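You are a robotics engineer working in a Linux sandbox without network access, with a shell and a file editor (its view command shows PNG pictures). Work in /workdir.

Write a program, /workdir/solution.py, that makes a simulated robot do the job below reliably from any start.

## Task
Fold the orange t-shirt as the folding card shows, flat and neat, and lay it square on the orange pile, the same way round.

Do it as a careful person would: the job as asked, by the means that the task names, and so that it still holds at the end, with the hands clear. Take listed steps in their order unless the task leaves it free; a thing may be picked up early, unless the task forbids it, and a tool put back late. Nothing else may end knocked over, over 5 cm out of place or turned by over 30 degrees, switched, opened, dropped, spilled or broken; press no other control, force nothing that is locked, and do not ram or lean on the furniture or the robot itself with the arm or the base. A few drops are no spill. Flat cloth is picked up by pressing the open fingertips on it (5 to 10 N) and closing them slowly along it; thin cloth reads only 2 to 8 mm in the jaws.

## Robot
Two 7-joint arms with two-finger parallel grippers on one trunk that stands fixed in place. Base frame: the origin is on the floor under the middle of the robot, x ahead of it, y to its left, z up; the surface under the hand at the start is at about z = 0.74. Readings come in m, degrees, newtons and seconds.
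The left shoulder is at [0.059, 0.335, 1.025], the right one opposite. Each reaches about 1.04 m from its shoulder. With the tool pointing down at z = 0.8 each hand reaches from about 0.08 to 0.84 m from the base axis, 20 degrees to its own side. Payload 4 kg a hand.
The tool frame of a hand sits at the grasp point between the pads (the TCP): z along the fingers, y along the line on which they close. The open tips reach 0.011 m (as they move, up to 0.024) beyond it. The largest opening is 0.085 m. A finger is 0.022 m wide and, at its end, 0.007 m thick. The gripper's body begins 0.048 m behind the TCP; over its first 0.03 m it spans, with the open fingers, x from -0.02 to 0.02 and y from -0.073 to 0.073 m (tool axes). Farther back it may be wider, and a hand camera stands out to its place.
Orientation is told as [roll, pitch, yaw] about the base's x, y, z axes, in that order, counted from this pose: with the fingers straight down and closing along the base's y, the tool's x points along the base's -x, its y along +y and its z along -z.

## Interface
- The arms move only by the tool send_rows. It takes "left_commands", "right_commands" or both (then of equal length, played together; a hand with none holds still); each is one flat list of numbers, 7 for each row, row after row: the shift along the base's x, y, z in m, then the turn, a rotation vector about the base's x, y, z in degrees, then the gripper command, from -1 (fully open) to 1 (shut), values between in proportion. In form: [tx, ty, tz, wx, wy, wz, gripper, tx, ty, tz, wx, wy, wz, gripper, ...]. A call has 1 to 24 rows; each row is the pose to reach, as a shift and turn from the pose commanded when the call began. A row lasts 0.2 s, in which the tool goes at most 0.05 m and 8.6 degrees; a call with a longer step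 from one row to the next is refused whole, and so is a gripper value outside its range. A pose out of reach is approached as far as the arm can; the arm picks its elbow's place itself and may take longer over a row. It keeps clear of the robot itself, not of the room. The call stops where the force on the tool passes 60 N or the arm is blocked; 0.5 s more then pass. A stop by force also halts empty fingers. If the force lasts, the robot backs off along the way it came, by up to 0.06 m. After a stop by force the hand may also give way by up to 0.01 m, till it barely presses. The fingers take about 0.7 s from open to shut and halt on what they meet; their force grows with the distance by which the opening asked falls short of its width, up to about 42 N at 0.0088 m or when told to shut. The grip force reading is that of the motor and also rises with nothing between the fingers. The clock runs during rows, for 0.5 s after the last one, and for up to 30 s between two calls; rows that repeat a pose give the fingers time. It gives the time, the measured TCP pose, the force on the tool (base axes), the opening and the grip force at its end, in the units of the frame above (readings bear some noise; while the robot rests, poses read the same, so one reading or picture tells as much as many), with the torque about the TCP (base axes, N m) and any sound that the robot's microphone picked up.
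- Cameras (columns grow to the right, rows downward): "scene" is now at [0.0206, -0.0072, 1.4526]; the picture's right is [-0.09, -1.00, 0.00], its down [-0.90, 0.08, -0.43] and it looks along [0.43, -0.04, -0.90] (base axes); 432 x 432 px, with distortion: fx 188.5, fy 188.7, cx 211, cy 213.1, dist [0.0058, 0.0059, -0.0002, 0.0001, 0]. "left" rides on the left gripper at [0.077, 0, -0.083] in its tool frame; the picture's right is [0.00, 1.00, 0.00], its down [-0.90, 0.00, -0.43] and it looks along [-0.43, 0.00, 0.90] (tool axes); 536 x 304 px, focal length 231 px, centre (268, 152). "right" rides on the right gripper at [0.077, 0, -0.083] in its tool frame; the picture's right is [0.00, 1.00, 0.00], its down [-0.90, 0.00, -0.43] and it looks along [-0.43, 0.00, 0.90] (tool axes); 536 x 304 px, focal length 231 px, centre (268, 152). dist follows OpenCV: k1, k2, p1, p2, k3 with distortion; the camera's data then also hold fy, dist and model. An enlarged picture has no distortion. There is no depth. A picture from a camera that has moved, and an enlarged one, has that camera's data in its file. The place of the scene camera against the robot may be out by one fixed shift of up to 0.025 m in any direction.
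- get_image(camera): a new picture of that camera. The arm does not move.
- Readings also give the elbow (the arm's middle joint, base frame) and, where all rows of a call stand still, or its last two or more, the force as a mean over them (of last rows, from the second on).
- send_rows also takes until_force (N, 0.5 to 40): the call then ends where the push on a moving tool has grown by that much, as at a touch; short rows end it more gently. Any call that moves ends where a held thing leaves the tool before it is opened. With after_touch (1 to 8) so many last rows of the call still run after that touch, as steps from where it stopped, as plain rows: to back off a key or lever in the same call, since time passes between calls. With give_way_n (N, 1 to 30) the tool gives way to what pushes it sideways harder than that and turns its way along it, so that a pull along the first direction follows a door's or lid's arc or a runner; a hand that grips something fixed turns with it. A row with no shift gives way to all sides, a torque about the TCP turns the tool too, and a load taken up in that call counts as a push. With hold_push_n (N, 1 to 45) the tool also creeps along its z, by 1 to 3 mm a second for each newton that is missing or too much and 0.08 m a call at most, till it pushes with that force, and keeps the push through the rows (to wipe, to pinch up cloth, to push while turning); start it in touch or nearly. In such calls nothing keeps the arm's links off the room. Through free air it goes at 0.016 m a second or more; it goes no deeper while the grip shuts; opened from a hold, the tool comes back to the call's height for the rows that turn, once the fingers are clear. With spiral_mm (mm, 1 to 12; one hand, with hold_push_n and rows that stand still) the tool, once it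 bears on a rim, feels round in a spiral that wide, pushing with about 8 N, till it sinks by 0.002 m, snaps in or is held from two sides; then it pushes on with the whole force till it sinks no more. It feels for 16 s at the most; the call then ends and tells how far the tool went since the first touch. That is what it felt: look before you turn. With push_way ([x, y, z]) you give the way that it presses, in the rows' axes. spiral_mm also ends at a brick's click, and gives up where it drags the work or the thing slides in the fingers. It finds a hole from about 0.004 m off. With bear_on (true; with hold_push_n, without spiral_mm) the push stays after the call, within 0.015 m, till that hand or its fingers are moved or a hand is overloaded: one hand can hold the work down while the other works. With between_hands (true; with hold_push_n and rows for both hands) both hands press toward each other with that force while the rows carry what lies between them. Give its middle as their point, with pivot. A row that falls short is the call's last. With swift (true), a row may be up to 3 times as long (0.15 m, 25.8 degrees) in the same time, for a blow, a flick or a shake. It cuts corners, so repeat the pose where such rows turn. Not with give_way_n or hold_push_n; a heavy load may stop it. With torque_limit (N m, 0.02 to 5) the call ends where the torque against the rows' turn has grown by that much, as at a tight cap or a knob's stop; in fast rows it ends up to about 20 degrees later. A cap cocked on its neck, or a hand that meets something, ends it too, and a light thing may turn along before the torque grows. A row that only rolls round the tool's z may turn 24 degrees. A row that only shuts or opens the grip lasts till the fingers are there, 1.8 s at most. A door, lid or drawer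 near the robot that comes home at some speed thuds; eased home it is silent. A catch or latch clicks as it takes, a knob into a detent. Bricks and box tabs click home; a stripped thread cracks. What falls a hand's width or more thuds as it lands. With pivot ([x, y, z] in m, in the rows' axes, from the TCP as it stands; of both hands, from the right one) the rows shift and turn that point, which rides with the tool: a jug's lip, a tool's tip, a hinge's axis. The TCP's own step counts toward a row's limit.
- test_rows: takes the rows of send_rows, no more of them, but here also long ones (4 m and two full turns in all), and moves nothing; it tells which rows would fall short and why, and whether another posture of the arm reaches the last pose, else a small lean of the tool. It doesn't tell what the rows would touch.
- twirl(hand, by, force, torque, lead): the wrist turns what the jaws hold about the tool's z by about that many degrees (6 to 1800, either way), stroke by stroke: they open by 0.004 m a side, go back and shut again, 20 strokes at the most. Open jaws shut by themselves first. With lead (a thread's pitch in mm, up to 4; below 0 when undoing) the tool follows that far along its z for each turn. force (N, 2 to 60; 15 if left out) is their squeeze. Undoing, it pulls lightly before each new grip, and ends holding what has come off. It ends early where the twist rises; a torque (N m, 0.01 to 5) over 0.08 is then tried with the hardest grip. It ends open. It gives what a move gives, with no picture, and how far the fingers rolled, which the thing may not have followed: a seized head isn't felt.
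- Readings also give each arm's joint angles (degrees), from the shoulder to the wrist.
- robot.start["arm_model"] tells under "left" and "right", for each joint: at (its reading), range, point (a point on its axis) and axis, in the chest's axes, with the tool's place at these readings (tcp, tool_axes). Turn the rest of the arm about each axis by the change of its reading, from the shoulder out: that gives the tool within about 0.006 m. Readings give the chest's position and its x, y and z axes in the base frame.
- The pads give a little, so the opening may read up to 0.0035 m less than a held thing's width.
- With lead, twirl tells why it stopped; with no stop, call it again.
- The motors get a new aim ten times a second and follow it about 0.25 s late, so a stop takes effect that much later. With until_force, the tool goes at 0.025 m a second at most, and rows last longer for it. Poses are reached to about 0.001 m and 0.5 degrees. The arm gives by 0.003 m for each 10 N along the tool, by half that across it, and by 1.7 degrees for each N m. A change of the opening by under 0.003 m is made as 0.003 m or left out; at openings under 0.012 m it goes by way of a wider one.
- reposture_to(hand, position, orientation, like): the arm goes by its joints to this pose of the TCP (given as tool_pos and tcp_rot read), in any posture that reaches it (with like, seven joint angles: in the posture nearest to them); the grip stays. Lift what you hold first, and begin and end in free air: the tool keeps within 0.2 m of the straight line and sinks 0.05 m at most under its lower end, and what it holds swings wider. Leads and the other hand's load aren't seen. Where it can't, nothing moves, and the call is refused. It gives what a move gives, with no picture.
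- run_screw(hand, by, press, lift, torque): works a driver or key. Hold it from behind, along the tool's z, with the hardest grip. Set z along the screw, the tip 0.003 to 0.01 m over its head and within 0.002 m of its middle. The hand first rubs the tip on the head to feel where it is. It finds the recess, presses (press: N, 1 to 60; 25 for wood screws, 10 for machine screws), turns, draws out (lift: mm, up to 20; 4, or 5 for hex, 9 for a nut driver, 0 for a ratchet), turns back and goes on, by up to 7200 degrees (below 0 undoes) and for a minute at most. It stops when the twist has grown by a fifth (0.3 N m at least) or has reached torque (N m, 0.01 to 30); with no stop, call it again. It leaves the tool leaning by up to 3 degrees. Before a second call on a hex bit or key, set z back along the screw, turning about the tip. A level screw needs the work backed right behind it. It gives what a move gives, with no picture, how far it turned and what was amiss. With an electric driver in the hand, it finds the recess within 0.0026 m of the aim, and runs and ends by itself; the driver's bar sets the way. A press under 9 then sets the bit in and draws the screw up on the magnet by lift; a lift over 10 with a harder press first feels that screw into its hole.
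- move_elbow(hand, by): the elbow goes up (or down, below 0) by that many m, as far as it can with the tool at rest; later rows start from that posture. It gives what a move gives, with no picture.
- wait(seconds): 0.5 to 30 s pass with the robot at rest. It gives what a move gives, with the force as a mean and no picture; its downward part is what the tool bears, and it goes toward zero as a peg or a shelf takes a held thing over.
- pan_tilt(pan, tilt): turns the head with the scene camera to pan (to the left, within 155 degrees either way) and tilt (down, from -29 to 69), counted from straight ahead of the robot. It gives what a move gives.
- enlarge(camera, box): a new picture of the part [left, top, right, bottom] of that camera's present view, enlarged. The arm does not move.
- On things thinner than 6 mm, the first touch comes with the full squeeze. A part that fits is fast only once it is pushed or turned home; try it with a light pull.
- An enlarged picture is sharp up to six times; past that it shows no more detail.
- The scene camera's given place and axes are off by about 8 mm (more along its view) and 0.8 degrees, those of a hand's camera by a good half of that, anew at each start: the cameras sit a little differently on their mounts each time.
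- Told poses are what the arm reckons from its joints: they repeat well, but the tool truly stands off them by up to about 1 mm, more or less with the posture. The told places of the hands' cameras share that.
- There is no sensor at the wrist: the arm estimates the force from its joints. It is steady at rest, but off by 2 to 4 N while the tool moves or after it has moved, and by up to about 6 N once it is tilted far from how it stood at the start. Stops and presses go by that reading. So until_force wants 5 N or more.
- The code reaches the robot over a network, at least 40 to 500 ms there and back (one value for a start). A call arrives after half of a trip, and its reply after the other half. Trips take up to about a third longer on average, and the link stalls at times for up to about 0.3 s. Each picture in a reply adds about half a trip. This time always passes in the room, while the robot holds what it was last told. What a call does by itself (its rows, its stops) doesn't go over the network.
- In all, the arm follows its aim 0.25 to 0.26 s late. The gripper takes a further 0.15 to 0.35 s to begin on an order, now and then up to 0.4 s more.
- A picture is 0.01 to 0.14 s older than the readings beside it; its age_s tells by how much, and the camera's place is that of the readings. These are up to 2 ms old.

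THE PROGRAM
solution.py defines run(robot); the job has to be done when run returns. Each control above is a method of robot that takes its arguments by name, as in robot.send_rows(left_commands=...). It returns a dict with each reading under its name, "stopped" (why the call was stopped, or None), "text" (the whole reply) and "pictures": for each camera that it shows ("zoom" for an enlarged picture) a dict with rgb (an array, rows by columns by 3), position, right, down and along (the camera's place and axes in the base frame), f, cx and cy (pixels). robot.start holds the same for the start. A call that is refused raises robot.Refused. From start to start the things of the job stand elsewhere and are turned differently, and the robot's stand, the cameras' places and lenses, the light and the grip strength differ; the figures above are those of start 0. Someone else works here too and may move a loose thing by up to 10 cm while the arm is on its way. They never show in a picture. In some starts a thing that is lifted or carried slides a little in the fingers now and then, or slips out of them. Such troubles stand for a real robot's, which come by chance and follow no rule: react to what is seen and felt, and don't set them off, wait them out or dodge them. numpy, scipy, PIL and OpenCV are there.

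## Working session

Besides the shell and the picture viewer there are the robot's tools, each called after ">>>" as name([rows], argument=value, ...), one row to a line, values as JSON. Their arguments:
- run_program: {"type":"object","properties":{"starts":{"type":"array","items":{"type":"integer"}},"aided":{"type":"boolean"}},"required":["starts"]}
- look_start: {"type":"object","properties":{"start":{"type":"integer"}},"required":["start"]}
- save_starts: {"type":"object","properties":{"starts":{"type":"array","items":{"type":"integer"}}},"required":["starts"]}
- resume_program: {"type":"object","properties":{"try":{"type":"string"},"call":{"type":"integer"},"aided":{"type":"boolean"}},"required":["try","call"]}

Start 0 reads:
clock: 0.0
left_tool_pos: [0.5085, 0.1922, 1.0093]
left_tcp_rot: [-0.1, 0.1, 0.2]
left_force: [0.0, 0.0, 0.0]
left_moment: [0.0, 0.0, 0.0]
left_opening: 0.0851
left_grip_force: 0.1
left_joint angles: [-5.5, 27.9, -35.6, 82.3, 16.3, 75.1, 148.7]
left_elbow: [0.2521, 0.3551, 1.3981]
right_tool_pos: [0.4771, -0.2607, 0.9953]
right_tcp_rot: [0.1, 0.0, 0.1]
right_force: [0.0, 0.0, 0.0]
right_moment: [0.0, 0.0, 0.0]
right_opening: 0.0851
right_grip_force: 0.1
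right_joint angles: [-26.7, 27.3, -53.7, 92.8, 22.8, 71.6, 148.8]
right_elbow: [0.2241, -0.4221, 1.401]
chest position: [0.0, 0.0001, 1.0249]
chest axes: [[1.0, 0.0, 0.0], [0.0, 1.0, 0.0], [0.0, 0.0, 1.0]]
head pan, tilt: [-5.4, 64.3]
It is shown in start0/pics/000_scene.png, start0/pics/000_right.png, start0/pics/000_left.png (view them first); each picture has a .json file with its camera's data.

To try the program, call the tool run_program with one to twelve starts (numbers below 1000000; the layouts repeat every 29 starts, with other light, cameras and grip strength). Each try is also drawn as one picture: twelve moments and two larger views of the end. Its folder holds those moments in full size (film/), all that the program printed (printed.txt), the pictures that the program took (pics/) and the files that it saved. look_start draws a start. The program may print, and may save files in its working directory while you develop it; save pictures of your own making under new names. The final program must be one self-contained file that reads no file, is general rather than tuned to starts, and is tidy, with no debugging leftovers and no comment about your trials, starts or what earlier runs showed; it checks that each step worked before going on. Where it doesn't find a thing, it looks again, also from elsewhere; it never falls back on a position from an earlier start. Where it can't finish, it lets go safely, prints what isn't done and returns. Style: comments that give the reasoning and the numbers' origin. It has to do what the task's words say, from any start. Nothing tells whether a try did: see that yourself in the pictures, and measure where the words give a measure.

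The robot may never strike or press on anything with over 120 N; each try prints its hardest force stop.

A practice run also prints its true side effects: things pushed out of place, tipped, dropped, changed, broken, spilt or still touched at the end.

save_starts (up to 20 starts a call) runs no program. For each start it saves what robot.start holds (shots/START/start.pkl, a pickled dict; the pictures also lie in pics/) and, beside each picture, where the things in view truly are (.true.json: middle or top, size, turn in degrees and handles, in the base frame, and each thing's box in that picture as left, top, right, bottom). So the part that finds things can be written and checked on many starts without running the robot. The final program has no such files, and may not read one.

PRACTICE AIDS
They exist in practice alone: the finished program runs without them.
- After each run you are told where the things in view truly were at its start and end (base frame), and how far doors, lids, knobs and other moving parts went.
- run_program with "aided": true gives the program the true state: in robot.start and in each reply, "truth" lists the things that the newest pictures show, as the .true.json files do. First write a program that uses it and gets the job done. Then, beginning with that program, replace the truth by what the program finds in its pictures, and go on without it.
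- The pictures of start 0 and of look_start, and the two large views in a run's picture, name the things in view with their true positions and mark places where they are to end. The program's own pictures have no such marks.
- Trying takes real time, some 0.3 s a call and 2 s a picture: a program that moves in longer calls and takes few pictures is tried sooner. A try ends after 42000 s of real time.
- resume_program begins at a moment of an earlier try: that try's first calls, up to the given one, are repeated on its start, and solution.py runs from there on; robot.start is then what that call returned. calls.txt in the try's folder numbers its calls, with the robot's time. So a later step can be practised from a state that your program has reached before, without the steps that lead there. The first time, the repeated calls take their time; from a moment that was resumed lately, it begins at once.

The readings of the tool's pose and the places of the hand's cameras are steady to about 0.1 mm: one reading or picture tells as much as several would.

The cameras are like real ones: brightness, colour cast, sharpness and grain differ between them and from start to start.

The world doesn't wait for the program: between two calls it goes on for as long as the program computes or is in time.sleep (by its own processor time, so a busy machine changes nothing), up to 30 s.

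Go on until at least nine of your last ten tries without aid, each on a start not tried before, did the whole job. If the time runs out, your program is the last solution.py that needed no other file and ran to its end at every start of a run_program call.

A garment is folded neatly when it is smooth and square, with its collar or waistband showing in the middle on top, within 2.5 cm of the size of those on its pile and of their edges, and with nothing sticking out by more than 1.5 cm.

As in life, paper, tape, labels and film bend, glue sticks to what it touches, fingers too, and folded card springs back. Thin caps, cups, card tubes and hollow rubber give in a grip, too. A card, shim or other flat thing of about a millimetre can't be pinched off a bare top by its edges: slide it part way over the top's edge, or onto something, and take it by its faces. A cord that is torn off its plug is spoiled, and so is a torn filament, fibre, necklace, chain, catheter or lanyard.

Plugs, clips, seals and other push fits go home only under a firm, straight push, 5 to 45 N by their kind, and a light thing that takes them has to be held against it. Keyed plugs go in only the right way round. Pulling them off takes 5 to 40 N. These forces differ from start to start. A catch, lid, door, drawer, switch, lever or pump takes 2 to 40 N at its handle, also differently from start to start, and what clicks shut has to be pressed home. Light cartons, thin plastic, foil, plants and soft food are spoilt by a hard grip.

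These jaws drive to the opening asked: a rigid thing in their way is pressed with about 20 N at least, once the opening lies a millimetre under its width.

```bash
cd /workdir; ls -laR . | head -50; cat start0/pics/*.json; nproc; free -g; python3 -c "import numpy, scipy, cv2, PIL; print(numpy.__version__, scipy.__version__, cv2.__version__, PIL.__version__)"
```

```text
.:
total 16
drwxr-xr-x  4 agent agent 4096 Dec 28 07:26 .
drwxr-xr-x 22 root  root  4096 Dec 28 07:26 ..
drwxr-xr-x  2 agent agent 4096 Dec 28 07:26 pics
drwxr-xr-x  3 agent agent 4096 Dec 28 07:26 start0

./pics:
total 8
drwxr-xr-x 2 agent agent 4096 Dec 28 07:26 .
drwxr-xr-x 4 agent agent 4096 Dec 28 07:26 ..

./start0:
total 12
drwxr-xr-x 3 agent agent 4096 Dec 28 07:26 .
drwxr-xr-x 4 agent agent 4096 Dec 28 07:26 ..
drwxr-xr-x 2 agent agent 4096 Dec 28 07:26 pics

./start0/pics:
total 676
drwxr-xr-x 2 agent agent   4096 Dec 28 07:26 .
drwxr-xr-x 3 agent agent   4096 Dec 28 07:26 ..
-rw-r--r-- 1 agent agent    196 Jan  1  1970 000_left.json
-rw-r--r-- 1 agent agent 229199 Jan  1  1970 000_left.png
-rw-r--r-- 1 agent agent    195 Jan  1  1970 000_right.json
-rw-r--r-- 1 agent agent 227544 Jan  1  1970 000_right.png
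-rw-r--r-- 1 agent agent    278 Jan  1  1970 000_scene.json
-rw-r--r-- 1 agent agent 212874 Jan  1  1970 000_scene.png
{"position": [0.4318, 0.1922, 1.0929], "right": [-0.0031, 1.0, -0.0004], "down": [0.9034, 0.0029, 0.4289], "along": [0.4289, 0.0009, -0.9034], "f": 231.1, "cx": 268.0, "cy": 152.0, "age_s": 0.037}{"position": [0.4009, -0.2604, 1.0785], "right": [-0.0011, 1.0, 0.002], "down": [0.9021, 0.0001, 0.4316], "along": [0.4316, 0.0022, -0.9021], "f": 231.1, "cx": 268.0, "cy": 152.0, "age_s": 0.035}{"position": [0.0206, -0.0072, 1.4526], "right": [-0.0935, -0.9956, 0.0], "down": [-0.8973, 0.0843, -0.4333], "along": [0.4314, -0.0405, -0.9012], "f": 188.5, "cx": 211.0, "cy": 213.1, "fy": 188.7, "dist": [0.0058, 0.0059, -0.0002, 0.0001, 0], "model": "radial", "age_s": 0.042}2
               total        used        free      shared  buff/cache   available
Mem:               3           0           3           0           0           3
Swap:              0           0           0
2.3.5 1.16.1 4.12.0 12.3.0
```

View /workdir/start0/pics/000_scene.png

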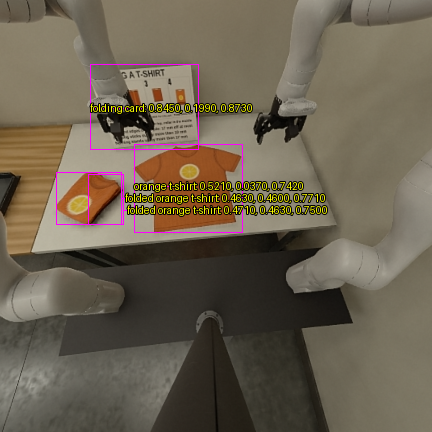

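View /workdir/start0/pics/000_left.png

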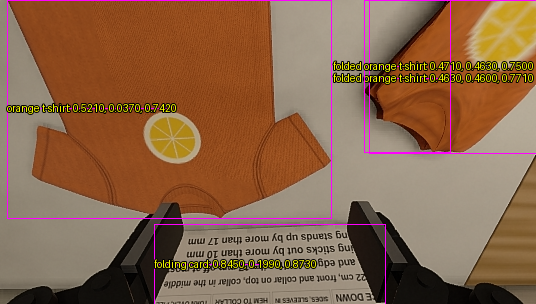

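View /workdir/start0/pics/000_right.png

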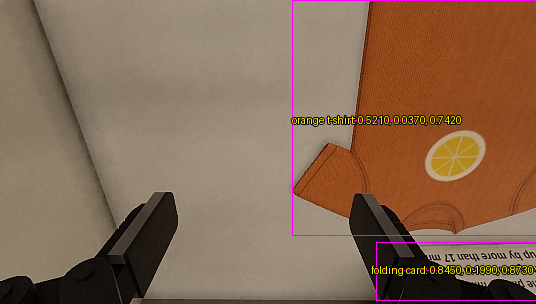

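>>> save_starts(starts=[0,1,2,3,4,5,6,7,8,9,10,11,12,13,14,15,16,17,18,19])

```text
shots/0: start.pkl, pics/000_scene.true.json, pics/000_right.true.json, pics/000_left.true.json
shots/1: start.pkl, pics/000_scene.true.json, pics/000_right.true.json, pics/000_left.true.json
shots/2: start.pkl, pics/000_scene.true.json, pics/000_right.true.json, pics/000_left.true.json
shots/3: start.pkl, pics/000_scene.true.json, pics/000_right.true.json, pics/000_left.true.json
shots/4: start.pkl, pics/000_scene.true.json, pics/000_right.true.json, pics/000_left.true.json
shots/5: start.pkl, pics/000_scene.true.json, pics/000_right.true.json, pics/000_left.true.json
shots/6: start.pkl, pics/000_scene.true.json, pics/000_right.true.json, pics/000_left.true.json
shots/7: start.pkl, pics/000_scene.true.json, pics/000_right.true.json, pics/000_left.true.json
shots/8: start.pkl, pics/000_scene.true.json, pics/000_right.true.json, pics/000_left.true.json
shots/9: start.pkl, pics/000_scene.true.json, pics/000_right.true.json, pics/000_left.true.json
shots/10: start.pkl, pics/000_scene.true.json, pics/000_right.true.json, pics/000_left.true.json
shots/11: start.pkl, pics/000_scene.true.json, pics/000_right.true.json, pics/000_left.true.json
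shots/12: start.pkl, pics/000_scene.true.json, pics/000_right.true.json, pics/000_left.true.json
shots/13: start.pkl, pics/000_scene.true.json, pics/000_right.true.json, pics/000_left.true.json
shots/14: start.pkl, pics/000_scene.true.json, pics/000_right.true.json, pics/000_left.true.json
shots/15: start.pkl, pics/000_scene.true.json, pics/000_right.true.json, pics/000_left.true.json
shots/16: start.pkl, pics/000_scene.true.json, pics/000_right.true.json, pics/000_left.true.json
shots/17: start.pkl, pics/000_scene.true.json, pics/000_right.true.json, pics/000_left.true.json
shots/18: start.pkl, pics/000_scene.true.json, pics/000_right.true.json, pics/000_left.true.json
shots/19: start.pkl, pics/000_scene.true.json, pics/000_right.true.json, pics/000_left.true.json
```

>>> save_starts(starts=[20,21,22,23,24,25,26,27,28])

```text
shots/20: start.pkl, pics/000_scene.true.json, pics/000_right.true.json, pics/000_left.true.json
shots/21: start.pkl, pics/000_scene.true.json, pics/000_right.true.json, pics/000_left.true.json
shots/22: start.pkl, pics/000_scene.true.json, pics/000_right.true.json, pics/000_left.true.json
shots/23: start.pkl, pics/000_scene.true.json, pics/000_right.true.json, pics/000_left.true.json
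shots/24: start.pkl, pics/000_scene.true.json, pics/000_right.true.json, pics/000_left.true.json
shots/25: start.pkl, pics/000_scene.true.json, pics/000_right.true.json, pics/000_left.true.json
shots/26: start.pkl, pics/000_scene.true.json, pics/000_right.true.json, pics/000_left.true.json
shots/27: start.pkl, pics/000_scene.true.json, pics/000_right.true.json, pics/000_left.true.json
shots/28: start.pkl, pics/000_scene.true.json, pics/000_right.true.json, pics/000_left.true.json
```

```bash
cd /workdir; cat shots/0/pics/000_scene.true.json; echo; python3 -c "
import pickle
d=pickle.load(open('shots/0/start.pkl','rb'))
for k,v in d.items():
    if k=='pictures':
        for c,p in v.items(): print(c,{a:(b if a!='rgb' else b.shape) for a,b in p.items()})
    else: print(k,repr(v))
"
python3 - <<'E'
import json
for s in range(29):
    t=json.load(open(f'/workdir/shots/{s}/pics/000_scene.true.json'))
    print(s,t)
E
```

```text
{"time_s": 0.0, "things": [{"name": "orange t-shirt", "centre": [0.521, 0.037, 0.742], "corners": [[0.282, 0.193, 0.742], [0.298, -0.14, 0.742], [0.648, -0.209, 0.743], [0.623, 0.294, 0.742]], "top_z": 0.749, "own_corners": [[0.282, 0.193, 0.742], [0.298, -0.14, 0.742], [0.648, -0.209, 0.743], [0.623, 0.294, 0.742]], "lies_open": 1.0, "neck": [0.724, 0.047, 0.742], "box": [134, 144, 242, 232]}, {"name": "folded orange t-shirt", "centre": [0.463, 0.46, 0.771], "size": [0.189, 0.229, 0.021], "yaw": -121.0, "tilt": 0, "foot_top_z": [0.761, 0.782], "box": [56, 172, 121, 224]}, {"name": "folded orange t-shirt", "centre": [0.471, 0.463, 0.75], "size": [0.189, 0.229, 0.021], "yaw": -123.0, "tilt": 0, "foot_top_z": [0.738, 0.762], "box": [88, 174, 123, 224]}, {"name": "folding card", "centre": [0.845, 0.199, 0.873], "size": [0.42, 0.173, 0.265], "yaw": -87.0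, "tilt": 0, "foot_top_z": [0.74, 1.005], "box": [90, 64, 198, 149]}]}
stopped None
text 'clock: 0.0\nleft_tool_pos: [0.5085, 0.1922, 1.0093]\nleft_tcp_rot: [-0.1, 0.1, 0.2]\nleft_force: [0.0, 0.0, 0.0]\nleft_moment: [0.0, 0.0, 0.0]\nleft_opening: 0.0851\nleft_grip_force: 0.1\nleft_joint angles: [-5.5, 27.9, -35.6, 82.3, 16.3, 75.1, 148.7]\nleft_elbow: [0.2521, 0.3551, 1.3981]\nright_tool_pos: [0.4771, -0.2607, 0.9953]\nright_tcp_rot: [0.1, 0.0, 0.1]\nright_force: [0.0, 0.0, 0.0]\nright_moment: [0.0, 0.0, 0.0]\nright_opening: 0.0851\nright_grip_force: 0.1\nright_joint angles: [-26.7, 27.3, -53.7, 92.8, 22.8, 71.6, 148.8]\nright_elbow: [0.2241, -0.4221, 1.401]\nchest position: [0.0, 0.0001, 1.0249]\nchest axes: [[1.0, 0.0, 0.0], [0.0, 1.0, 0.0], [0.0, 0.0, 1.0]]\nhead pan, tilt: [-5.4, 64.3]'
clock 0.0
left_tool_pos [0.5085, 0.1922, 1.0093]
left_tcp_rot [-0.1, 0.1, 0.2]
left_force [0.0, 0.0, 0.0]
left_moment [0.0, 0.0, 0.0]
left_opening 0.0851
left_grip_force 0.1
left_joint angles [-5.5, 27.9, -35.6, 82.3, 16.3, 75.1, 148.7]
left_elbow [0.2521, 0.3551, 1.3981]
right_tool_pos [0.4771, -0.2607, 0.9953]
right_tcp_rot [0.1, 0.0, 0.1]
right_force [0.0, 0.0, 0.0]
right_moment [0.0, 0.0, 0.0]
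right_opening 0.0851
right_grip_force 0.1
right_joint angles [-26.7, 27.3, -53.7, 92.8, 22.8, 71.6, 148.8]
right_elbow [0.2241, -0.4221, 1.401]
chest position [0.0, 0.0001, 1.0249]
chest axes [[1.0, 0.0, 0.0], [0.0, 1.0, 0.0], [0.0, 0.0, 1.0]]
head pan, tilt [-5.4, 64.3]
scene {'position': array([ 0.0206, -0.0072,  1.4526]), 'right': array([-0.0935, -0.9956,  0.    ]), 'down': array([-0.8973,  0.0843, -0.4333]), 'along': array([ 0.4314, -0.0405, -0.9012]), 'f': 188.5, 'cx': 211.0, 'cy': 213.1, 'fy': 188.7, 'dist': array([ 0.0058,  0.0059, -0.0002,  0.0001,  0.    ]), 'model': 'radial', 'age_s': 0.042, 'rgb': (432, 432, 3)}
right {'position': array([ 0.4009, -0.2604,  1.0785]), 'right': array([-0.0011,  1.    ,  0.002 ]), 'down': array([9.021e-01, 1.000e-04, 4.316e-01]), 'along': array([ 0.4316,  0.0022, -0.9021]), 'f': 231.1, 'cx': 268.0, 'cy': 152.0, 'age_s': 0.035, 'rgb': (304, 536, 3)}
left {'position': array([0.4318, 0.1922, 1.0929]), 'right': array([-3.1e-03,  1.0e+00, -4.0e-04]), 'down': array([0.9034, 0.0029, 0.4289]), 'along': array([ 4.289e-01,  9.000e-04, -9.034e-01]), 'f': 231.1, 'cx': 268.0, 'cy': 152.0, 'age_s': 0.037, 'rgb': (304, 536, 3)}
arm_model {'left': {'at': [-5.52, 27.91, -35.58, 82.29, 16.26, 75.09, 148.73], 'range': [[-175.0, 175.0], [-126.0, 126.0], [-175.0, 175.0], [2.0, 145.0], [-175.0, 175.0], [-117.0, 117.0], [-175.0, 175.0]], 'point': [[0.06, 0.33, -0.1284], [0.0595, 0.3353, 0.0], [0.1569, 0.3512, 0.1859], [0.2521, 0.3552, 0.3736], [0.4217, 0.2456, 0.3214], [0.5092, 0.1926, 0.294], [0.5087, 0.1923, 0.1265]], 'axis': [[0.0, 0.0, -1.0], [-0.0962, 0.9954, 0.0], [0.4659, 0.045, 0.8837], [0.4335, 0.859, -0.2724], [0.8269, -0.4993, -0.2587], [0.5165, 0.8563, -0.002], [-0.0023, -0.001, -1.0]], 'slides': [False, False, False, False, False, False, False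], 'tcp': [0.5084, 0.1921, -0.0155], 'tool_axes': [[-1.0, -0.003, 0.0023], [-0.003, 1.0, -0.0009], [-0.0023, -0.001, -1.0]]}, 'right': {'at': [-26.73, 27.26, -53.73, 92.82, 22.84, 71.59, 148.81], 'range': [[-175.0, 175.0], [-126.0, 126.0], [-175.0, 175.0], [2.0, 145.0], [-175.0, 175.0], [-117.0, 117.0], [-175.0, 175.0]], 'point': [[0.06, -0.33, -0.1284], [0.0576, -0.3348, 0.0], [0.1408, -0.3838, 0.187], [0.2245, -0.4218, 0.3764], [0.3912, -0.3136, 0.3132], [0.477, -0.2612, 0.2799], [0.477, -0.2608, 0.1124]], 'axis': [[0.0, 0.0, 1.0], [0.4498, 0.8931, 0.0], [-0.4091, 0.206, -0.8889], [-0.374, 0.8507, 0.3693], [-0.8112, -0.4931, 0.3144], [-0.5192, 0.8547, 0.001], [-0.0007, -0.0016, 1.0]], 'slides': [False, False, False, False, False, False, False], 'tcp': [0.4771, -0.2606, -0.0296], 'tool_axes': [[-1.0, -0.0014, -0.0007], [-0.0014, 1.0, 0.0016], [0.0007, 0.0016, -1.0]]}}
0 {'time_s': 0.0, 'things': [{'name': 'orange t-shirt', 'centre': [0.521, 0.037, 0.742], 'corners': [[0.282, 0.193, 0.742], [0.298, -0.14, 0.742], [0.648, -0.209, 0.743], [0.623, 0.294, 0.742]], 'top_z': 0.749, 'own_corners': [[0.282, 0.193, 0.742], [0.298, -0.14, 0.742], [0.648, -0.209, 0.743], [0.623, 0.294, 0.742]], 'lies_open': 1.0, 'neck': [0.724, 0.047, 0.742], 'box': [134, 144, 242, 232]}, {'name': 'folded orange t-shirt', 'centre': [0.463, 0.46, 0.771], 'size': [0.189, 0.229, 0.021], 'yaw': -121.0, 'tilt': 0, 'foot_top_z': [0.761, 0.782], 'box': [56, 172, 121, 224]}, {'name': 'folded orange t-shirt', 'centre': [0.471, 0.463, 0.75], 'size': [0.189, 0.229, 0.021], 'yaw': -123.0, 'tilt': 0, 'foot_top_z': [0.738, 0.762], 'box': [88, 174, 123, 224]}, {'name': 'folding card', 'centre': [0.845, 0.199, 0.873], 'size': [0.42, 0.173, 0.265], 'yaw': -87.0, 'tilt': 0, 'foot_top_z': [0.74, 1.005], 'box': [90, 64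, 198, 149]}]}
1 {'time_s': 0.0, 'things': [{'name': 'orange t-shirt', 'centre': [0.46, -0.145, 0.742], 'corners': [[0.211, -0.007, 0.742], [0.25, -0.338, 0.742], [0.604, -0.382, 0.743], [0.545, 0.119, 0.743]], 'top_z': 0.748, 'own_corners': [[0.211, -0.007, 0.742], [0.25, -0.338, 0.742], [0.604, -0.382, 0.743], [0.545, 0.119, 0.743]], 'lies_open': 1.0, 'neck': [0.662, -0.121, 0.742], 'box': [147, 163, 262, 257]}, {'name': 'folding card', 'centre': [0.793, 0.041, 0.873], 'size': [0.42, 0.173, 0.265], 'yaw': -90.0, 'tilt': 0, 'foot_top_z': [0.74, 1.005], 'box': [99, 93, 196, 181]}, {'name': 'folded orange t-shirt', 'centre': [0.509, 0.36, 0.771], 'size': [0.189, 0.229, 0.021], 'yaw': -90.0, 'tilt': 0, 'foot_top_z': [0.761, 0.782], 'box': [66, 195, 113, 247]}, {'name': 'folded orange t-shirt', 'centre': [0.519, 0.363, 0.75], 'size': [0.189, 0.229, 0.021], 'yaw': -92.0, 'tilt': 0, 'foot_top_z': [0.738, 0.762], 'box': [71, 199, 113, 247]}]}
2 {'time_s': 0.0, 'things': [{'name': 'orange t-shirt', 'centre': [0.463, -0.078, 0.742], 'corners': [[0.223, 0.077, 0.742], [0.24, -0.256, 0.742], [0.591, -0.324, 0.743], [0.565, 0.18, 0.743]], 'top_z': 0.748, 'own_corners': [[0.223, 0.077, 0.742], [0.24, -0.256, 0.742], [0.591, -0.324, 0.743], [0.565, 0.18, 0.743]], 'lies_open': 1.0, 'neck': [0.666, -0.067, 0.742], 'box': [122, 154, 261, 272]}, {'name': 'folding card', 'centre': [0.786, 0.147, 0.873], 'size': [0.42, 0.173, 0.265], 'yaw': -88.0, 'tilt': 0, 'foot_top_z': [0.74, 1.005], 'box': [32, 66, 180, 174]}, {'name': 'folded orange t-shirt', 'centre': [0.49, 0.355, 0.771], 'size': [0.189, 0.229, 0.021], 'yaw': -114.0, 'tilt': 0, 'foot_top_z': [0.761, 0.782], 'box': [31, 187, 106, 248]}, {'name': 'folded orange t-shirt', 'centre': [0.499, 0.36, 0.75], 'size': [0.189, 0.229, 0.021], 'yaw':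 -116.0, 'tilt': 0, 'foot_top_z': [0.738, 0.762], 'box': [61, 189, 108, 249]}]}
3 {'time_s': 0.0, 'things': [{'name': 'orange t-shirt', 'centre': [0.45, -0.003, 0.742], 'corners': [[0.216, 0.16, 0.742], [0.222, -0.173, 0.742], [0.569, -0.253, 0.743], [0.56, 0.252, 0.743]], 'top_z': 0.749, 'own_corners': [[0.216, 0.16, 0.742], [0.222, -0.173, 0.742], [0.569, -0.253, 0.743], [0.56, 0.252, 0.743]], 'lies_open': 1.0, 'neck': [0.653, 0.001, 0.742], 'box': [149, 170, 266, 267]}, {'name': 'folded orange t-shirt', 'centre': [0.368, 0.358, 0.771], 'size': [0.189, 0.229, 0.021], 'yaw': -98.0, 'tilt': 0, 'foot_top_z': [0.761, 0.782], 'box': [80, 199, 144, 255]}, {'name': 'folded orange t-shirt', 'centre': [0.378, 0.354, 0.75], 'size': [0.189, 0.229, 0.021], 'yaw': -100.0, 'tilt': 0, 'foot_top_z': [0.738, 0.762], 'box': [104, 204, 145, 256]}, {'name': 'folding card', 'centre': [0.792, 0.228, 0.873], 'size': [0.42, 0.173, 0.265], 'yaw': -86.0, 'tilt': 0, 'foot_top_z': [0.74, 1.005], 'box': [96, 87, 206, 166]}]}
4 {'time_s': 0.0, 'things': [{'name': 'orange t-shirt', 'centre': [0.46, 0.085, 0.742], 'corners': [[0.219, 0.237, 0.742], [0.239, -0.095, 0.742], [0.59, -0.16, 0.743], [0.559, 0.343, 0.743]], 'top_z': 0.749, 'own_corners': [[0.219, 0.237, 0.742], [0.239, -0.095, 0.742], [0.59, -0.16, 0.743], [0.559, 0.343, 0.743]], 'lies_open': 1.0, 'neck': [0.663, 0.097, 0.742], 'box': [167, 171, 267, 256]}, {'name': 'folding card', 'centre': [0.783, 0.234, 0.873], 'size': [0.42, 0.173, 0.265], 'yaw': -92.0, 'tilt': 0, 'foot_top_z': [0.74, 1.005], 'box': [157, 100, 243, 172]}, {'name': 'folded orange t-shirt', 'centre': [0.377, 0.449, 0.771], 'size': [0.189, 0.229, 0.021], 'yaw': -108.0, 'tilt': 0, 'foot_top_z': [0.761, 0.782], 'box': [106, 184, 162, 231]}, {'name': 'folded orange t-shirt',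 'centre': [0.386, 0.45, 0.75], 'size': [0.189, 0.229, 0.021], 'yaw': -110.0, 'tilt': 0, 'foot_top_z': [0.738, 0.762], 'box': [130, 186, 163, 231]}]}
5 {'time_s': 0.0, 'things': [{'name': 'orange t-shirt', 'centre': [0.476, -0.013, 0.742], 'corners': [[0.235, 0.14, 0.742], [0.255, -0.192, 0.742], [0.605, -0.258, 0.743], [0.576, 0.246, 0.743]], 'top_z': 0.748, 'own_corners': [[0.235, 0.14, 0.742], [0.255, -0.192, 0.742], [0.605, -0.258, 0.743], [0.576, 0.246, 0.743]], 'lies_open': 1.0, 'neck': [0.679, -0.001, 0.742], 'box': [170, 199, 278, 291]}, {'name': 'folded orange t-shirt', 'centre': [0.432, 0.456, 0.771], 'size': [0.189, 0.229, 0.021], 'yaw': -100.0, 'tilt': 0, 'foot_top_z': [0.761, 0.782], 'box': [84, 211, 145, 259]}, {'name': 'folded orange t-shirt', 'centre': [0.442, 0.454, 0.75], 'size': [0.189, 0.229, 0.021], 'yaw': -103.0, 'tilt': 0, 'foot_top_z': [0.738, 0.762], 'box': [103, 212, 146, 260]}, {'name': 'folding card', 'centre': [0.811, 0.218, 0.873], 'size': [0.42, 0.173, 0.265], 'yaw': -90.0, 'tilt': 0, 'foot_top_z': [0.74, 1.005], 'box': [143, 128, 226, 195]}]}
6 {'time_s': 0.0, 'things': [{'name': 'orange t-shirt', 'centre': [0.439, 0.002, 0.742], 'corners': [[0.199, 0.156, 0.742], [0.217, -0.176, 0.742], [0.567, -0.244, 0.743], [0.54, 0.26, 0.743]], 'top_z': 0.748, 'own_corners': [[0.199, 0.156, 0.742], [0.217, -0.176, 0.742], [0.567, -0.244, 0.743], [0.54, 0.26, 0.743]], 'lies_open': 1.0, 'neck': [0.642, 0.013, 0.742], 'box': [127, 145, 239, 244]}, {'name': 'folded orange t-shirt', 'centre': [0.386, 0.521, 0.771], 'size': [0.189, 0.229, 0.021], 'yaw': -92.0, 'tilt': 0, 'foot_top_z': [0.761, 0.782], 'box': [34, 191, 88, 246]}, {'name': 'folded orange t-shirt', 'centre': [0.396, 0.522, 0.75], 'size': [0.189, 0.229, 0.021], 'yaw': -95.0, 'tilt': 0, 'foot_top_z':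 [0.738, 0.762], 'box': [59, 195, 91, 245]}, {'name': 'folding card', 'centre': [0.808, 0.194, 0.873], 'size': [0.42, 0.173, 0.265], 'yaw': -90.0, 'tilt': 0, 'foot_top_z': [0.74, 1.005], 'box': [52, 53, 182, 150]}]}
7 {'time_s': 0.0, 'things': [{'name': 'orange t-shirt', 'centre': [0.514, -0.027, 0.742], 'corners': [[0.265, 0.112, 0.742], [0.303, -0.219, 0.742], [0.657, -0.265, 0.743], [0.599, 0.237, 0.743]], 'top_z': 0.748, 'own_corners': [[0.265, 0.112, 0.742], [0.303, -0.219, 0.742], [0.657, -0.265, 0.743], [0.599, 0.237, 0.743]], 'lies_open': 1.0, 'neck': [0.716, -0.004, 0.742], 'box': [169, 184, 274, 271]}, {'name': 'folded orange t-shirt', 'centre': [0.53, 0.421, 0.771], 'size': [0.189, 0.229, 0.021], 'yaw': -88.0, 'tilt': 0, 'foot_top_z': [0.761, 0.782], 'box': [103, 192, 152, 232]}, {'name': 'folded orange t-shirt', 'centre': [0.541, 0.426, 0.75], 'size': [0.189, 0.229, 0.021], 'yaw': -90.0, 'tilt': 0, 'foot_top_z': [0.738, 0.762], 'box': [104, 198, 152, 233]}, {'name': 'folding card', 'centre': [0.848, 0.186, 0.873], 'size': [0.42, 0.173, 0.265], 'yaw': -91.0, 'tilt': 0, 'foot_top_z': [0.74, 1.005], 'box': [146, 117, 226, 181]}]}
8 {'time_s': 0.0, 'things': [{'name': 'orange t-shirt', 'centre': [0.523, -0.084, 0.742], 'corners': [[0.282, 0.068, 0.742], [0.302, -0.264, 0.742], [0.653, -0.329, 0.743], [0.623, 0.174, 0.743]], 'top_z': 0.75, 'own_corners': [[0.282, 0.068, 0.742], [0.302, -0.264, 0.742], [0.653, -0.329, 0.743], [0.623, 0.174, 0.743]], 'lies_open': 1.0, 'neck': [0.726, -0.072, 0.742], 'box': [157, 172, 258, 255]}, {'name': 'folded orange t-shirt', 'centre': [0.495, 0.34, 0.771], 'size': [0.189, 0.229, 0.021], 'yaw': -81.0, 'tilt': 0, 'foot_top_z': [0.761, 0.782], 'box': [98, 197, 140, 243]}, {'name': 'folded orange t-shirt', 'centre': [0.506, 0.351, 0.75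], 'size': [0.189, 0.229, 0.021], 'yaw': -84.0, 'tilt': 0, 'foot_top_z': [0.738, 0.762], 'box': [100, 200, 139, 243]}]}
9 {'time_s': 0.0, 'things': [{'name': 'orange t-shirt', 'centre': [0.519, -0.02, 0.742], 'corners': [[0.273, 0.124, 0.742], [0.304, -0.208, 0.742], [0.657, -0.261, 0.743], [0.61, 0.241, 0.743]], 'top_z': 0.748, 'own_corners': [[0.273, 0.124, 0.742], [0.304, -0.208, 0.742], [0.657, -0.261, 0.743], [0.61, 0.241, 0.743]], 'lies_open': 1.0, 'neck': [0.721, -0.002, 0.742], 'box': [124, 156, 246, 257]}, {'name': 'folded orange t-shirt', 'centre': [0.459, 0.366, 0.771], 'size': [0.189, 0.229, 0.021], 'yaw': -81.0, 'tilt': 0, 'foot_top_z': [0.761, 0.782], 'box': [61, 194, 117, 253]}, {'name': 'folded orange t-shirt', 'centre': [0.47, 0.377, 0.75], 'size': [0.189, 0.229, 0.021], 'yaw': -84.0, 'tilt': 0, 'foot_top_z': [0.738, 0.762], 'box': [68, 198, 116, 253]}, {'name': 'folding card', 'centre': [0.836, 0.286, 0.873], 'size': [0.42, 0.173, 0.265], 'yaw': -85.0, 'tilt': 0, 'foot_top_z': [0.74, 1.005], 'box': [25, 78, 162, 174]}]}
10 {'time_s': 0.0, 'things': [{'name': 'orange t-shirt', 'centre': [0.477, -0.113, 0.742], 'corners': [[0.232, 0.032, 0.742], [0.261, -0.3, 0.742], [0.614, -0.355, 0.743], [0.568, 0.148, 0.743]], 'top_z': 0.75, 'own_corners': [[0.232, 0.032, 0.742], [0.261, -0.3, 0.742], [0.614, -0.355, 0.743], [0.568, 0.148, 0.743]], 'lies_open': 1.0, 'neck': [0.679, -0.095, 0.742], 'box': [143, 158, 261, 255]}, {'name': 'folding card', 'centre': [0.783, 0.125, 0.873], 'size': [0.42, 0.173, 0.265], 'yaw': -91.0, 'tilt': 0, 'foot_top_z': [0.74, 1.005], 'box': [91, 88, 189, 177]}, {'name': 'folded orange t-shirt', 'centre': [0.469, 0.413, 0.771], 'size': [0.189, 0.229, 0.021], 'yaw': -81.0, 'tilt': 0, 'foot_top_z': [0.761, 0.782], 'box': [50, 195, 103, 251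]}, {'name': 'folded orange t-shirt', 'centre': [0.48, 0.425, 0.75], 'size': [0.189, 0.229, 0.021], 'yaw': -83.0, 'tilt': 0, 'foot_top_z': [0.738, 0.762], 'box': [56, 199, 103, 252]}]}
11 {'time_s': 0.0, 'things': [{'name': 'orange t-shirt', 'centre': [0.466, -0.029, 0.742], 'corners': [[0.23, -0.189, 0.742], [0.573, -0.285, 0.743], [0.588, 0.22, 0.743], [0.24, 0.144, 0.742]], 'top_z': 0.748, 'own_corners': [[0.24, 0.144, 0.742], [0.23, -0.189, 0.742], [0.573, -0.285, 0.743], [0.588, 0.22, 0.743]], 'lies_open': 1.0, 'neck': [0.669, -0.035, 0.742], 'box': [152, 174, 250, 256]}, {'name': 'folded orange t-shirt', 'centre': [0.368, 0.364, 0.771], 'size': [0.189, 0.229, 0.021], 'yaw': -95.0, 'tilt': 0, 'foot_top_z': [0.761, 0.782], 'box': [91, 211, 142, 258]}, {'name': 'folding card', 'centre': [0.802, 0.211, 0.873], 'size': [0.42, 0.173, 0.265], 'yaw': -93.0, 'tilt': 0, 'foot_top_z': [0.74, 1.005], 'box': [96, 109, 193, 177]}, {'name': 'folded orange t-shirt', 'centre': [0.378, 0.362, 0.75], 'size': [0.189, 0.229, 0.021], 'yaw': -97.0, 'tilt': 0, 'foot_top_z': [0.738, 0.762], 'box': [110, 216, 143, 259]}]}
< truncated lines 40-41 >
...e': [0.189, 0.229, 0.021], 'yaw': -68.0, 'tilt': 0, 'foot_top_z': [0.761, 0.782], 'box': [123, 195, 163, 229]}, {'name': 'folded orange t-shirt', 'centre': [0.561, 0.473, 0.75], 'size': [0.189, 0.229, 0.021], 'yaw': -71.0, 'tilt': 0, 'foot_top_z': [0.738, 0.762], 'box': [123, 199, 164, 231]}]}
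14 {'time_s': 0.0, 'things': [{'name': 'orange t-shirt', 'centre': [0.509, -0.082, 0.742], 'corners': [[0.278, 0.086, 0.742], [0.277, -0.247, 0.742], [0.623, -0.335, 0.743], [0.625, 0.17, 0.743]], 'top_z': 0.749, 'own_corners': [[0.278, 0.086, 0.742], [0.277, -0.247, 0.742], [0.623, -0.335, 0.743], [0.625, 0.17, 0.743]], 'lies_open': 1.0, 'neck': [0.712, -0.083, 0.742], 'box': [136, 188, 265, 298]}, {'name': 'folded orange t-shirt', 'centre': [0.483, 0.375, 0.771], 'size': [0.189, 0.229, 0.021], 'yaw': -103.0, 'tilt': 0, 'foot_top_z': [0.761, 0.782], 'box': [40, 228, 111, 287]}, {'name': 'folded orange t-shirt', 'centre': [0.493, 0.374, 0.75], 'size': [0.189, 0.229, 0.021], 'yaw': -105.0, 'tilt': 0, 'foot_top_z': [0.738, 0.762], 'box': [60, 229, 113, 287]}, {'name': 'folding card', 'centre': [0.849, 0.119, 0.873], 'size': [0.42, 0.173, 0.265], 'yaw': -94.0, 'tilt': 0, 'foot_top_z': [0.74, 1.005], 'box': [99, 113, 196, 195]}]}
15 {'time_s': 0.0, 'things': [{'name': 'orange t-shirt', 'centre': [0.525, -0.03, 0.742], 'corners': [[0.291, 0.133, 0.742], [0.296, -0.2, 0.742], [0.644, -0.28, 0.743], [0.636, 0.224, 0.743]], 'top_z': 0.749, 'own_corners': [[0.291, 0.133, 0.742], [0.296, -0.2, 0.742], [0.644, -0.28, 0.743], [0.636, 0.224, 0.743]], 'lies_open': 1.0, 'neck': [0.728, -0.026, 0.742], 'box': [154, 178, 249, 259]}, {'name': 'folding card', 'centre': [0.844, 0.21, 0.873], 'size': [0.42, 0.173, 0.265], 'yaw': -91.0, 'tilt': 0, 'foot_top_z': [0.74, 1.005], 'box': [102, 118, 195, 184]}, {'name': 'folded orange t-shirt', 'centre': [0.448, 0.452, 0.771], 'size': [0.189, 0.229, 0.021], 'yaw': -115.0, 'tilt': 0, 'foot_top_z': [0.761, 0.782], 'box': [69, 211, 130, 260]}, {'name': 'folded orange t-shirt', 'centre': [0.457, 0.457, 0.75], 'size': [0.189, 0.229, 0.021], 'yaw': -118.0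, 'tilt': 0, 'foot_top_z': [0.738, 0.762], 'box': [102, 211, 131, 260]}]}
16 {'time_s': 0.0, 'things': [{'name': 'orange t-shirt', 'centre': [0.507, 0.052, 0.742], 'corners': [[0.27, 0.211, 0.742], [0.281, -0.121, 0.742], [0.63, -0.196, 0.743], [0.614, 0.308, 0.743]], 'top_z': 0.748, 'own_corners': [[0.27, 0.211, 0.742], [0.281, -0.121, 0.742], [0.63, -0.196, 0.743], [0.614, 0.308, 0.743]], 'lies_open': 1.0, 'neck': [0.71, 0.059, 0.742], 'box': [176, 187, 288, 286]}, {'name': 'folded orange t-shirt', 'centre': [0.529, 0.531, 0.771], 'size': [0.189, 0.229, 0.021], 'yaw': -75.0, 'tilt': 0, 'foot_top_z': [0.761, 0.782], 'box': [107, 180, 154, 216]}, {'name': 'folding card', 'centre': [0.845, 0.225, 0.873], 'size': [0.42, 0.173, 0.265], 'yaw': -92.0, 'tilt': 0, 'foot_top_z': [0.74, 1.005], 'box': [173, 111, 259, 187]}, {'name': 'folded orange t-shirt', 'centre': [0.538, 0.543, 0.75], 'size': [0.189, 0.229, 0.021], 'yaw': -77.0, 'tilt': 0, 'foot_top_z': [0.738, 0.762], 'box': [108, 186, 154, 218]}]}
17 {'time_s': 0.0, 'things': [{'name': 'orange t-shirt', 'centre': [0.497, -0.038, 0.742], 'corners': [[0.258, 0.116, 0.742], [0.274, -0.216, 0.742], [0.624, -0.285, 0.743], [0.599, 0.219, 0.743]], 'top_z': 0.748, 'own_corners': [[0.258, 0.116, 0.742], [0.274, -0.216, 0.742], [0.624, -0.285, 0.743], [0.599, 0.219, 0.743]], 'lies_open': 1.0, 'neck': [0.7, -0.029, 0.742], 'box': [152, 197, 255, 289]}, {'name': 'folded orange t-shirt', 'centre': [0.576, 0.392, 0.771], 'size': [0.189, 0.229, 0.021], 'yaw': -96.0, 'tilt': 0, 'foot_top_z': [0.761, 0.782], 'box': [88, 205, 139, 245]}, {'name': 'folded orange t-shirt', 'centre': [0.586, 0.389, 0.75], 'size': [0.189, 0.229, 0.021], 'yaw': -99.0, 'tilt': 0, 'foot_top_z': [0.738, 0.762], 'box': [92, 211, 140, 246]}, {'name': 'folding card',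 'centre': [0.854, 0.214, 0.873], 'size': [0.42, 0.173, 0.265], 'yaw': -88.0, 'tilt': 0, 'foot_top_z': [0.74, 1.005], 'box': [101, 132, 196, 199]}]}
18 {'time_s': 0.0, 'things': [{'name': 'orange t-shirt', 'centre': [0.479, -0.015, 0.742], 'corners': [[0.24, 0.141, 0.742], [0.255, -0.191, 0.742], [0.605, -0.261, 0.743], [0.582, 0.243, 0.743]], 'top_z': 0.748, 'own_corners': [[0.24, 0.141, 0.742], [0.255, -0.191, 0.742], [0.605, -0.261, 0.743], [0.582, 0.243, 0.743]], 'lies_open': 1.0, 'neck': [0.682, -0.005, 0.742], 'box': [169, 172, 265, 251]}, {'name': 'folded orange t-shirt', 'centre': [0.461, 0.437, 0.771], 'size': [0.189, 0.229, 0.021], 'yaw': -79.0, 'tilt': 0, 'foot_top_z': [0.761, 0.782], 'box': [104, 184, 146, 223]}, {'name': 'folded orange t-shirt', 'centre': [0.472, 0.449, 0.75], 'size': [0.189, 0.229, 0.021], 'yaw': -82.0, 'tilt': 0, 'foot_top_z': [0.738, 0.762], 'box': [105, 188, 147, 223]}, {'name': 'folding card', 'centre': [0.78, 0.261, 0.873], 'size': [0.42, 0.173, 0.265], 'yaw': -90.0, 'tilt': 0, 'foot_top_z': [0.74, 1.005], 'box': [132, 109, 209, 173]}]}
19 {'time_s': 0.0, 'things': [{'name': 'orange t-shirt', 'centre': [0.511, 0.037, 0.742], 'corners': [[0.276, 0.198, 0.742], [0.283, -0.134, 0.742], [0.632, -0.212, 0.743], [0.62, 0.292, 0.743]], 'top_z': 0.748, 'own_corners': [[0.276, 0.198, 0.742], [0.283, -0.134, 0.742], [0.632, -0.212, 0.743], [0.62, 0.292, 0.743]], 'lies_open': 1.0, 'neck': [0.714, 0.042, 0.742], 'box': [144, 184, 244, 267]}, {'name': 'folded orange t-shirt', 'centre': [0.499, 0.422, 0.771], 'size': [0.189, 0.229, 0.021], 'yaw': -116.0, 'tilt': 0, 'foot_top_z': [0.761, 0.782], 'box': [81, 199, 140, 246]}, {'name': 'folded orange t-shirt', 'centre': [0.508, 0.426, 0.75], 'size': [0.189, 0.229, 0.021], 'yaw': -119.0, 'tilt': 0, 'foot_top_z':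 [0.738, 0.762], 'box': [106, 201, 141, 247]}, {'name': 'folding card', 'centre': [0.844, 0.219, 0.873], 'size': [0.42, 0.173, 0.265], 'yaw': -93.0, 'tilt': 0, 'foot_top_z': [0.74, 1.005], 'box': [112, 121, 201, 183]}]}
20 {'time_s': 0.0, 'things': [{'name': 'orange t-shirt', 'centre': [0.451, 0.002, 0.742], 'corners': [[0.208, 0.15, 0.742], [0.233, -0.182, 0.742], [0.585, -0.241, 0.743], [0.547, 0.262, 0.743]], 'top_z': 0.748, 'own_corners': [[0.208, 0.15, 0.742], [0.233, -0.182, 0.742], [0.585, -0.241, 0.743], [0.547, 0.262, 0.743]], 'lies_open': 1.0, 'neck': [0.653, 0.017, 0.742], 'box': [143, 141, 262, 241]}, {'name': 'folded orange t-shirt', 'centre': [0.354, 0.429, 0.771], 'size': [0.189, 0.229, 0.021], 'yaw': -99.0, 'tilt': 0, 'foot_top_z': [0.761, 0.782], 'box': [59, 177, 123, 233]}, {'name': 'folding card', 'centre': [0.796, 0.186, 0.873], 'size': [0.42, 0.173, 0.265], 'yaw': -91.0, 'tilt': 0, 'foot_top_z': [0.74, 1.005], 'box': [110, 49, 209, 136]}, {'name': 'folded orange t-shirt', 'centre': [0.364, 0.426, 0.75], 'size': [0.189, 0.229, 0.021], 'yaw': -102.0, 'tilt': 0, 'foot_top_z': [0.738, 0.762], 'box': [89, 178, 125, 234]}]}
21 {'time_s': 0.0, 'things': [{'name': 'orange t-shirt', 'centre': [0.513, 0.041, 0.742], 'corners': [[0.275, 0.198, 0.742], [0.289, -0.135, 0.742], [0.639, -0.206, 0.743], [0.615, 0.298, 0.742]], 'top_z': 0.749, 'own_corners': [[0.275, 0.198, 0.742], [0.289, -0.135, 0.742], [0.639, -0.206, 0.743], [0.615, 0.298, 0.742]], 'lies_open': 1.0, 'neck': [0.716, 0.05, 0.742], 'box': [135, 146, 236, 230]}, {'name': 'folded orange t-shirt', 'centre': [0.494, 0.409, 0.771], 'size': [0.189, 0.229, 0.021], 'yaw': -97.0, 'tilt': 0, 'foot_top_z': [0.761, 0.782], 'box': [83, 168, 132, 210]}, {'name': 'folded orange t-shirt', 'centre': [0.504, 0.406, 0.75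], 'size': [0.189, 0.229, 0.021], 'yaw': -99.0, 'tilt': 0, 'foot_top_z': [0.738, 0.762], 'box': [87, 174, 134, 211]}, {'name': 'folding card', 'centre': [0.852, 0.254, 0.873], 'size': [0.42, 0.173, 0.265], 'yaw': -89.0, 'tilt': 0, 'foot_top_z': [0.74, 1.005], 'box': [98, 69, 186, 149]}]}
22 {'time_s': 0.0, 'things': [{'name': 'orange t-shirt', 'centre': [0.544, -0.091, 0.742], 'corners': [[0.304, 0.062, 0.742], [0.322, -0.271, 0.742], [0.672, -0.337, 0.742], [0.644, 0.167, 0.743]], 'top_z': 0.749, 'own_corners': [[0.304, 0.062, 0.742], [0.322, -0.271, 0.742], [0.672, -0.337, 0.742], [0.644, 0.167, 0.743]], 'lies_open': 1.0, 'neck': [0.747, -0.08, 0.742], 'box': [148, 187, 262, 281]}, {'name': 'folded orange t-shirt', 'centre': [0.451, 0.25, 0.771], 'size': [0.189, 0.229, 0.021], 'yaw': -88.0, 'tilt': 0, 'foot_top_z': [0.761, 0.782], 'box': [101, 226, 151, 282]}, {'name': 'folded orange t-shirt', 'centre': [0.461, 0.255, 0.75], 'size': [0.189, 0.229, 0.021], 'yaw': -90.0, 'tilt': 0, 'foot_top_z': [0.738, 0.762], 'box': [101, 231, 151, 282]}]}
23 {'time_s': 0.0, 'things': [{'name': 'orange t-shirt', 'centre': [0.465, -0.031, 0.742], 'corners': [[0.228, 0.128, 0.742], [0.239, -0.204, 0.742], [0.588, -0.279, 0.743], [0.572, 0.225, 0.743]], 'top_z': 0.749, 'own_corners': [[0.228, 0.128, 0.742], [0.239, -0.204, 0.742], [0.588, -0.279, 0.743], [0.572, 0.225, 0.743]], 'lies_open': 1.0, 'neck': [0.668, -0.024, 0.742], 'box': [149, 165, 253, 254]}, {'name': 'folding card', 'centre': [0.796, 0.1, 0.873], 'size': [0.42, 0.173, 0.265], 'yaw': -94.0, 'tilt': 0, 'foot_top_z': [0.74, 1.005], 'box': [128, 94, 215, 165]}, {'name': 'folded orange t-shirt', 'centre': [0.35, 0.382, 0.771], 'size': [0.189, 0.229, 0.021], 'yaw': -94.0, 'tilt': 0, 'foot_top_z': [0.761, 0.782], 'box': [79, 206,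 134, 257]}, {'name': 'folded orange t-shirt', 'centre': [0.36, 0.381, 0.75], 'size': [0.189, 0.229, 0.021], 'yaw': -97.0, 'tilt': 0, 'foot_top_z': [0.738, 0.762], 'box': [104, 207, 135, 257]}]}
24 {'time_s': 0.0, 'things': [{'name': 'orange t-shirt', 'centre': [0.531, -0.052, 0.742], 'corners': [[0.289, 0.099, 0.742], [0.311, -0.233, 0.742], [0.662, -0.296, 0.743], [0.629, 0.208, 0.743]], 'top_z': 0.749, 'own_corners': [[0.289, 0.099, 0.742], [0.311, -0.233, 0.742], [0.662, -0.296, 0.743], [0.629, 0.208, 0.743]], 'lies_open': 1.0, 'neck': [0.734, -0.038, 0.742], 'box': [125, 184, 259, 295]}, {'name': 'folded orange t-shirt', 'centre': [0.48, 0.423, 0.771], 'size': [0.189, 0.229, 0.021], 'yaw': -103.0, 'tilt': 0, 'foot_top_z': [0.761, 0.782], 'box': [14, 225, 94, 287]}, {'name': 'folded orange t-shirt', 'centre': [0.49, 0.422, 0.75], 'size': [0.189, 0.229, 0.021], 'yaw': -106.0, 'tilt': 0, 'foot_top_z': [0.738, 0.762], 'box': [35, 234, 96, 288]}, {'name': 'folding card', 'centre': [0.848, 0.2, 0.873], 'size': [0.42, 0.173, 0.265], 'yaw': -88.0, 'tilt': 0, 'foot_top_z': [0.74, 1.005], 'box': [74, 109, 180, 198]}]}
25 {'time_s': 0.0, 'things': [{'name': 'orange t-shirt', 'centre': [0.511, 0.02, 0.742], 'corners': [[0.274, 0.178, 0.742], [0.285, -0.155, 0.742], [0.633, -0.228, 0.743], [0.617, 0.275, 0.743]], 'top_z': 0.748, 'own_corners': [[0.274, 0.178, 0.742], [0.285, -0.155, 0.742], [0.633, -0.228, 0.743], [0.617, 0.275, 0.743]], 'lies_open': 1.0, 'neck': [0.714, 0.026, 0.742], 'box': [174, 150, 267, 224]}, {'name': 'folded orange t-shirt', 'centre': [0.403, 0.428, 0.771], 'size': [0.189, 0.229, 0.021], 'yaw': -88.0, 'tilt': 0, 'foot_top_z': [0.761, 0.782], 'box': [113, 171, 158, 210]}, {'name': 'folded orange t-shirt', 'centre': [0.413, 0.432, 0.75], 'size': [0.189, 0.229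, 0.021], 'yaw': -91.0, 'tilt': 0, 'foot_top_z': [0.738, 0.762], 'box': [117, 178, 158, 211]}, {'name': 'folding card', 'centre': [0.827, 0.306, 0.873], 'size': [0.42, 0.173, 0.265], 'yaw': -90.0, 'tilt': 0, 'foot_top_z': [0.74, 1.005], 'box': [127, 78, 213, 149]}]}
26 {'time_s': 0.0, 'things': [{'name': 'orange t-shirt', 'centre': [0.472, -0.085, 0.742], 'corners': [[0.229, 0.064, 0.742], [0.253, -0.268, 0.742], [0.604, -0.329, 0.743], [0.568, 0.175, 0.742]], 'top_z': 0.749, 'own_corners': [[0.229, 0.064, 0.742], [0.253, -0.268, 0.742], [0.604, -0.329, 0.743], [0.568, 0.175, 0.742]], 'lies_open': 1.0, 'neck': [0.674, -0.071, 0.742], 'box': [160, 124, 292, 236]}, {'name': 'folding card', 'centre': [0.791, 0.133, 0.873], 'size': [0.42, 0.173, 0.265], 'yaw': -92.0, 'tilt': 0, 'foot_top_z': [0.74, 1.005], 'box': [111, 26, 227, 125]}, {'name': 'folded orange t-shirt', 'centre': [0.508, 0.43, 0.771], 'size': [0.189, 0.229, 0.021], 'yaw': -75.0, 'tilt': 0, 'foot_top_z': [0.761, 0.782], 'box': [60, 138, 117, 194]}, {'name': 'folded orange t-shirt', 'centre': [0.518, 0.442, 0.75], 'size': [0.189, 0.229, 0.021], 'yaw': -77.0, 'tilt': 0, 'foot_top_z': [0.738, 0.762], 'box': [66, 143, 116, 196]}]}
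27 {'time_s': 0.0, 'things': [{'name': 'orange t-shirt', 'centre': [0.514, -0.027, 0.742], 'corners': [[0.278, 0.134, 0.742], [0.287, -0.199, 0.742], [0.635, -0.276, 0.743], [0.622, 0.228, 0.743]], 'top_z': 0.748, 'own_corners': [[0.278, 0.134, 0.742], [0.287, -0.199, 0.742], [0.635, -0.276, 0.743], [0.622, 0.228, 0.743]], 'lies_open': 1.0, 'neck': [0.717, -0.022, 0.742], 'box': [151, 178, 275, 279]}, {'name': 'folded orange t-shirt', 'centre': [0.52, 0.449, 0.771], 'size': [0.189, 0.229, 0.021], 'yaw': -89.0, 'tilt': 0, 'foot_top_z': [0.761, 0.782], 'box': [56, 192, 118, 241]}, {'name': 'folded orange t-shirt', 'centre': [0.53, 0.453, 0.75], 'size': [0.189, 0.229, 0.021], 'yaw': -91.0, 'tilt': 0, 'foot_top_z': [0.738, 0.762], 'box': [60, 198, 120, 242]}, {'name': 'folding card', 'centre': [0.84, 0.212, 0.873], 'size': [0.42, 0.173, 0.265], 'yaw': -91.0, 'tilt': 0, 'foot_top_z': [0.74, 1.005], 'box': [109, 99, 208, 176]}]}
28 {'time_s': 0.0, 'things': [{'name': 'orange t-shirt', 'centre': [0.503, 0.036, 0.742], 'corners': [[0.27, 0.201, 0.742], [0.273, -0.132, 0.742], [0.619, -0.215, 0.743], [0.615, 0.289, 0.743]], 'top_z': 0.75, 'own_corners': [[0.27, 0.201, 0.742], [0.273, -0.132, 0.742], [0.619, -0.215, 0.743], [0.615, 0.289, 0.743]], 'lies_open': 1.0, 'neck': [0.706, 0.038, 0.742], 'box': [135, 177, 239, 267]}, {'name': 'folded orange t-shirt', 'centre': [0.446, 0.49, 0.771], 'size': [0.189, 0.229, 0.021], 'yaw': -113.0, 'tilt': 0, 'foot_top_z': [0.761, 0.782], 'box': [46, 207, 113, 261]}, {'name': 'folded orange t-shirt', 'centre': [0.455, 0.494, 0.75], 'size': [0.189, 0.229, 0.021], 'yaw': -115.0, 'tilt': 0, 'foot_top_z': [0.738, 0.762], 'box': [82, 209, 114, 261]}, {'name': 'folding card', 'centre': [0.833, 0.234, 0.873], 'size': [0.42, 0.173, 0.265], 'yaw': -90.0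, 'tilt': 0, 'foot_top_z': [0.74, 1.005], 'box': [85, 109, 189, 181]}]}
```

```bash
cd /workdir; mkdir -p v; python3 - <<'E'
import cv2,numpy as np
for part,rng in enumerate([range(0,12),range(12,24),range(24,29)]):
    ims=[]
    for s in rng:
        im=cv2.imread(f'shots/{s}/pics/000_scene.png')
        im=cv2.resize(im,(432,432))
        cv2.putText(im,str(s),(5,25),0,0.9,(0,255,0),2)
        ims.append(im)
    while len(ims)%4: ims.append(np.zeros_like(ims[0]))
    cv2.imwrite(f'v/m{part}.png',np.vstack([np.hstack(ims[i:i+4]) for i in range(0,len(ims),4)]))
E
```

```text
(no output)
```

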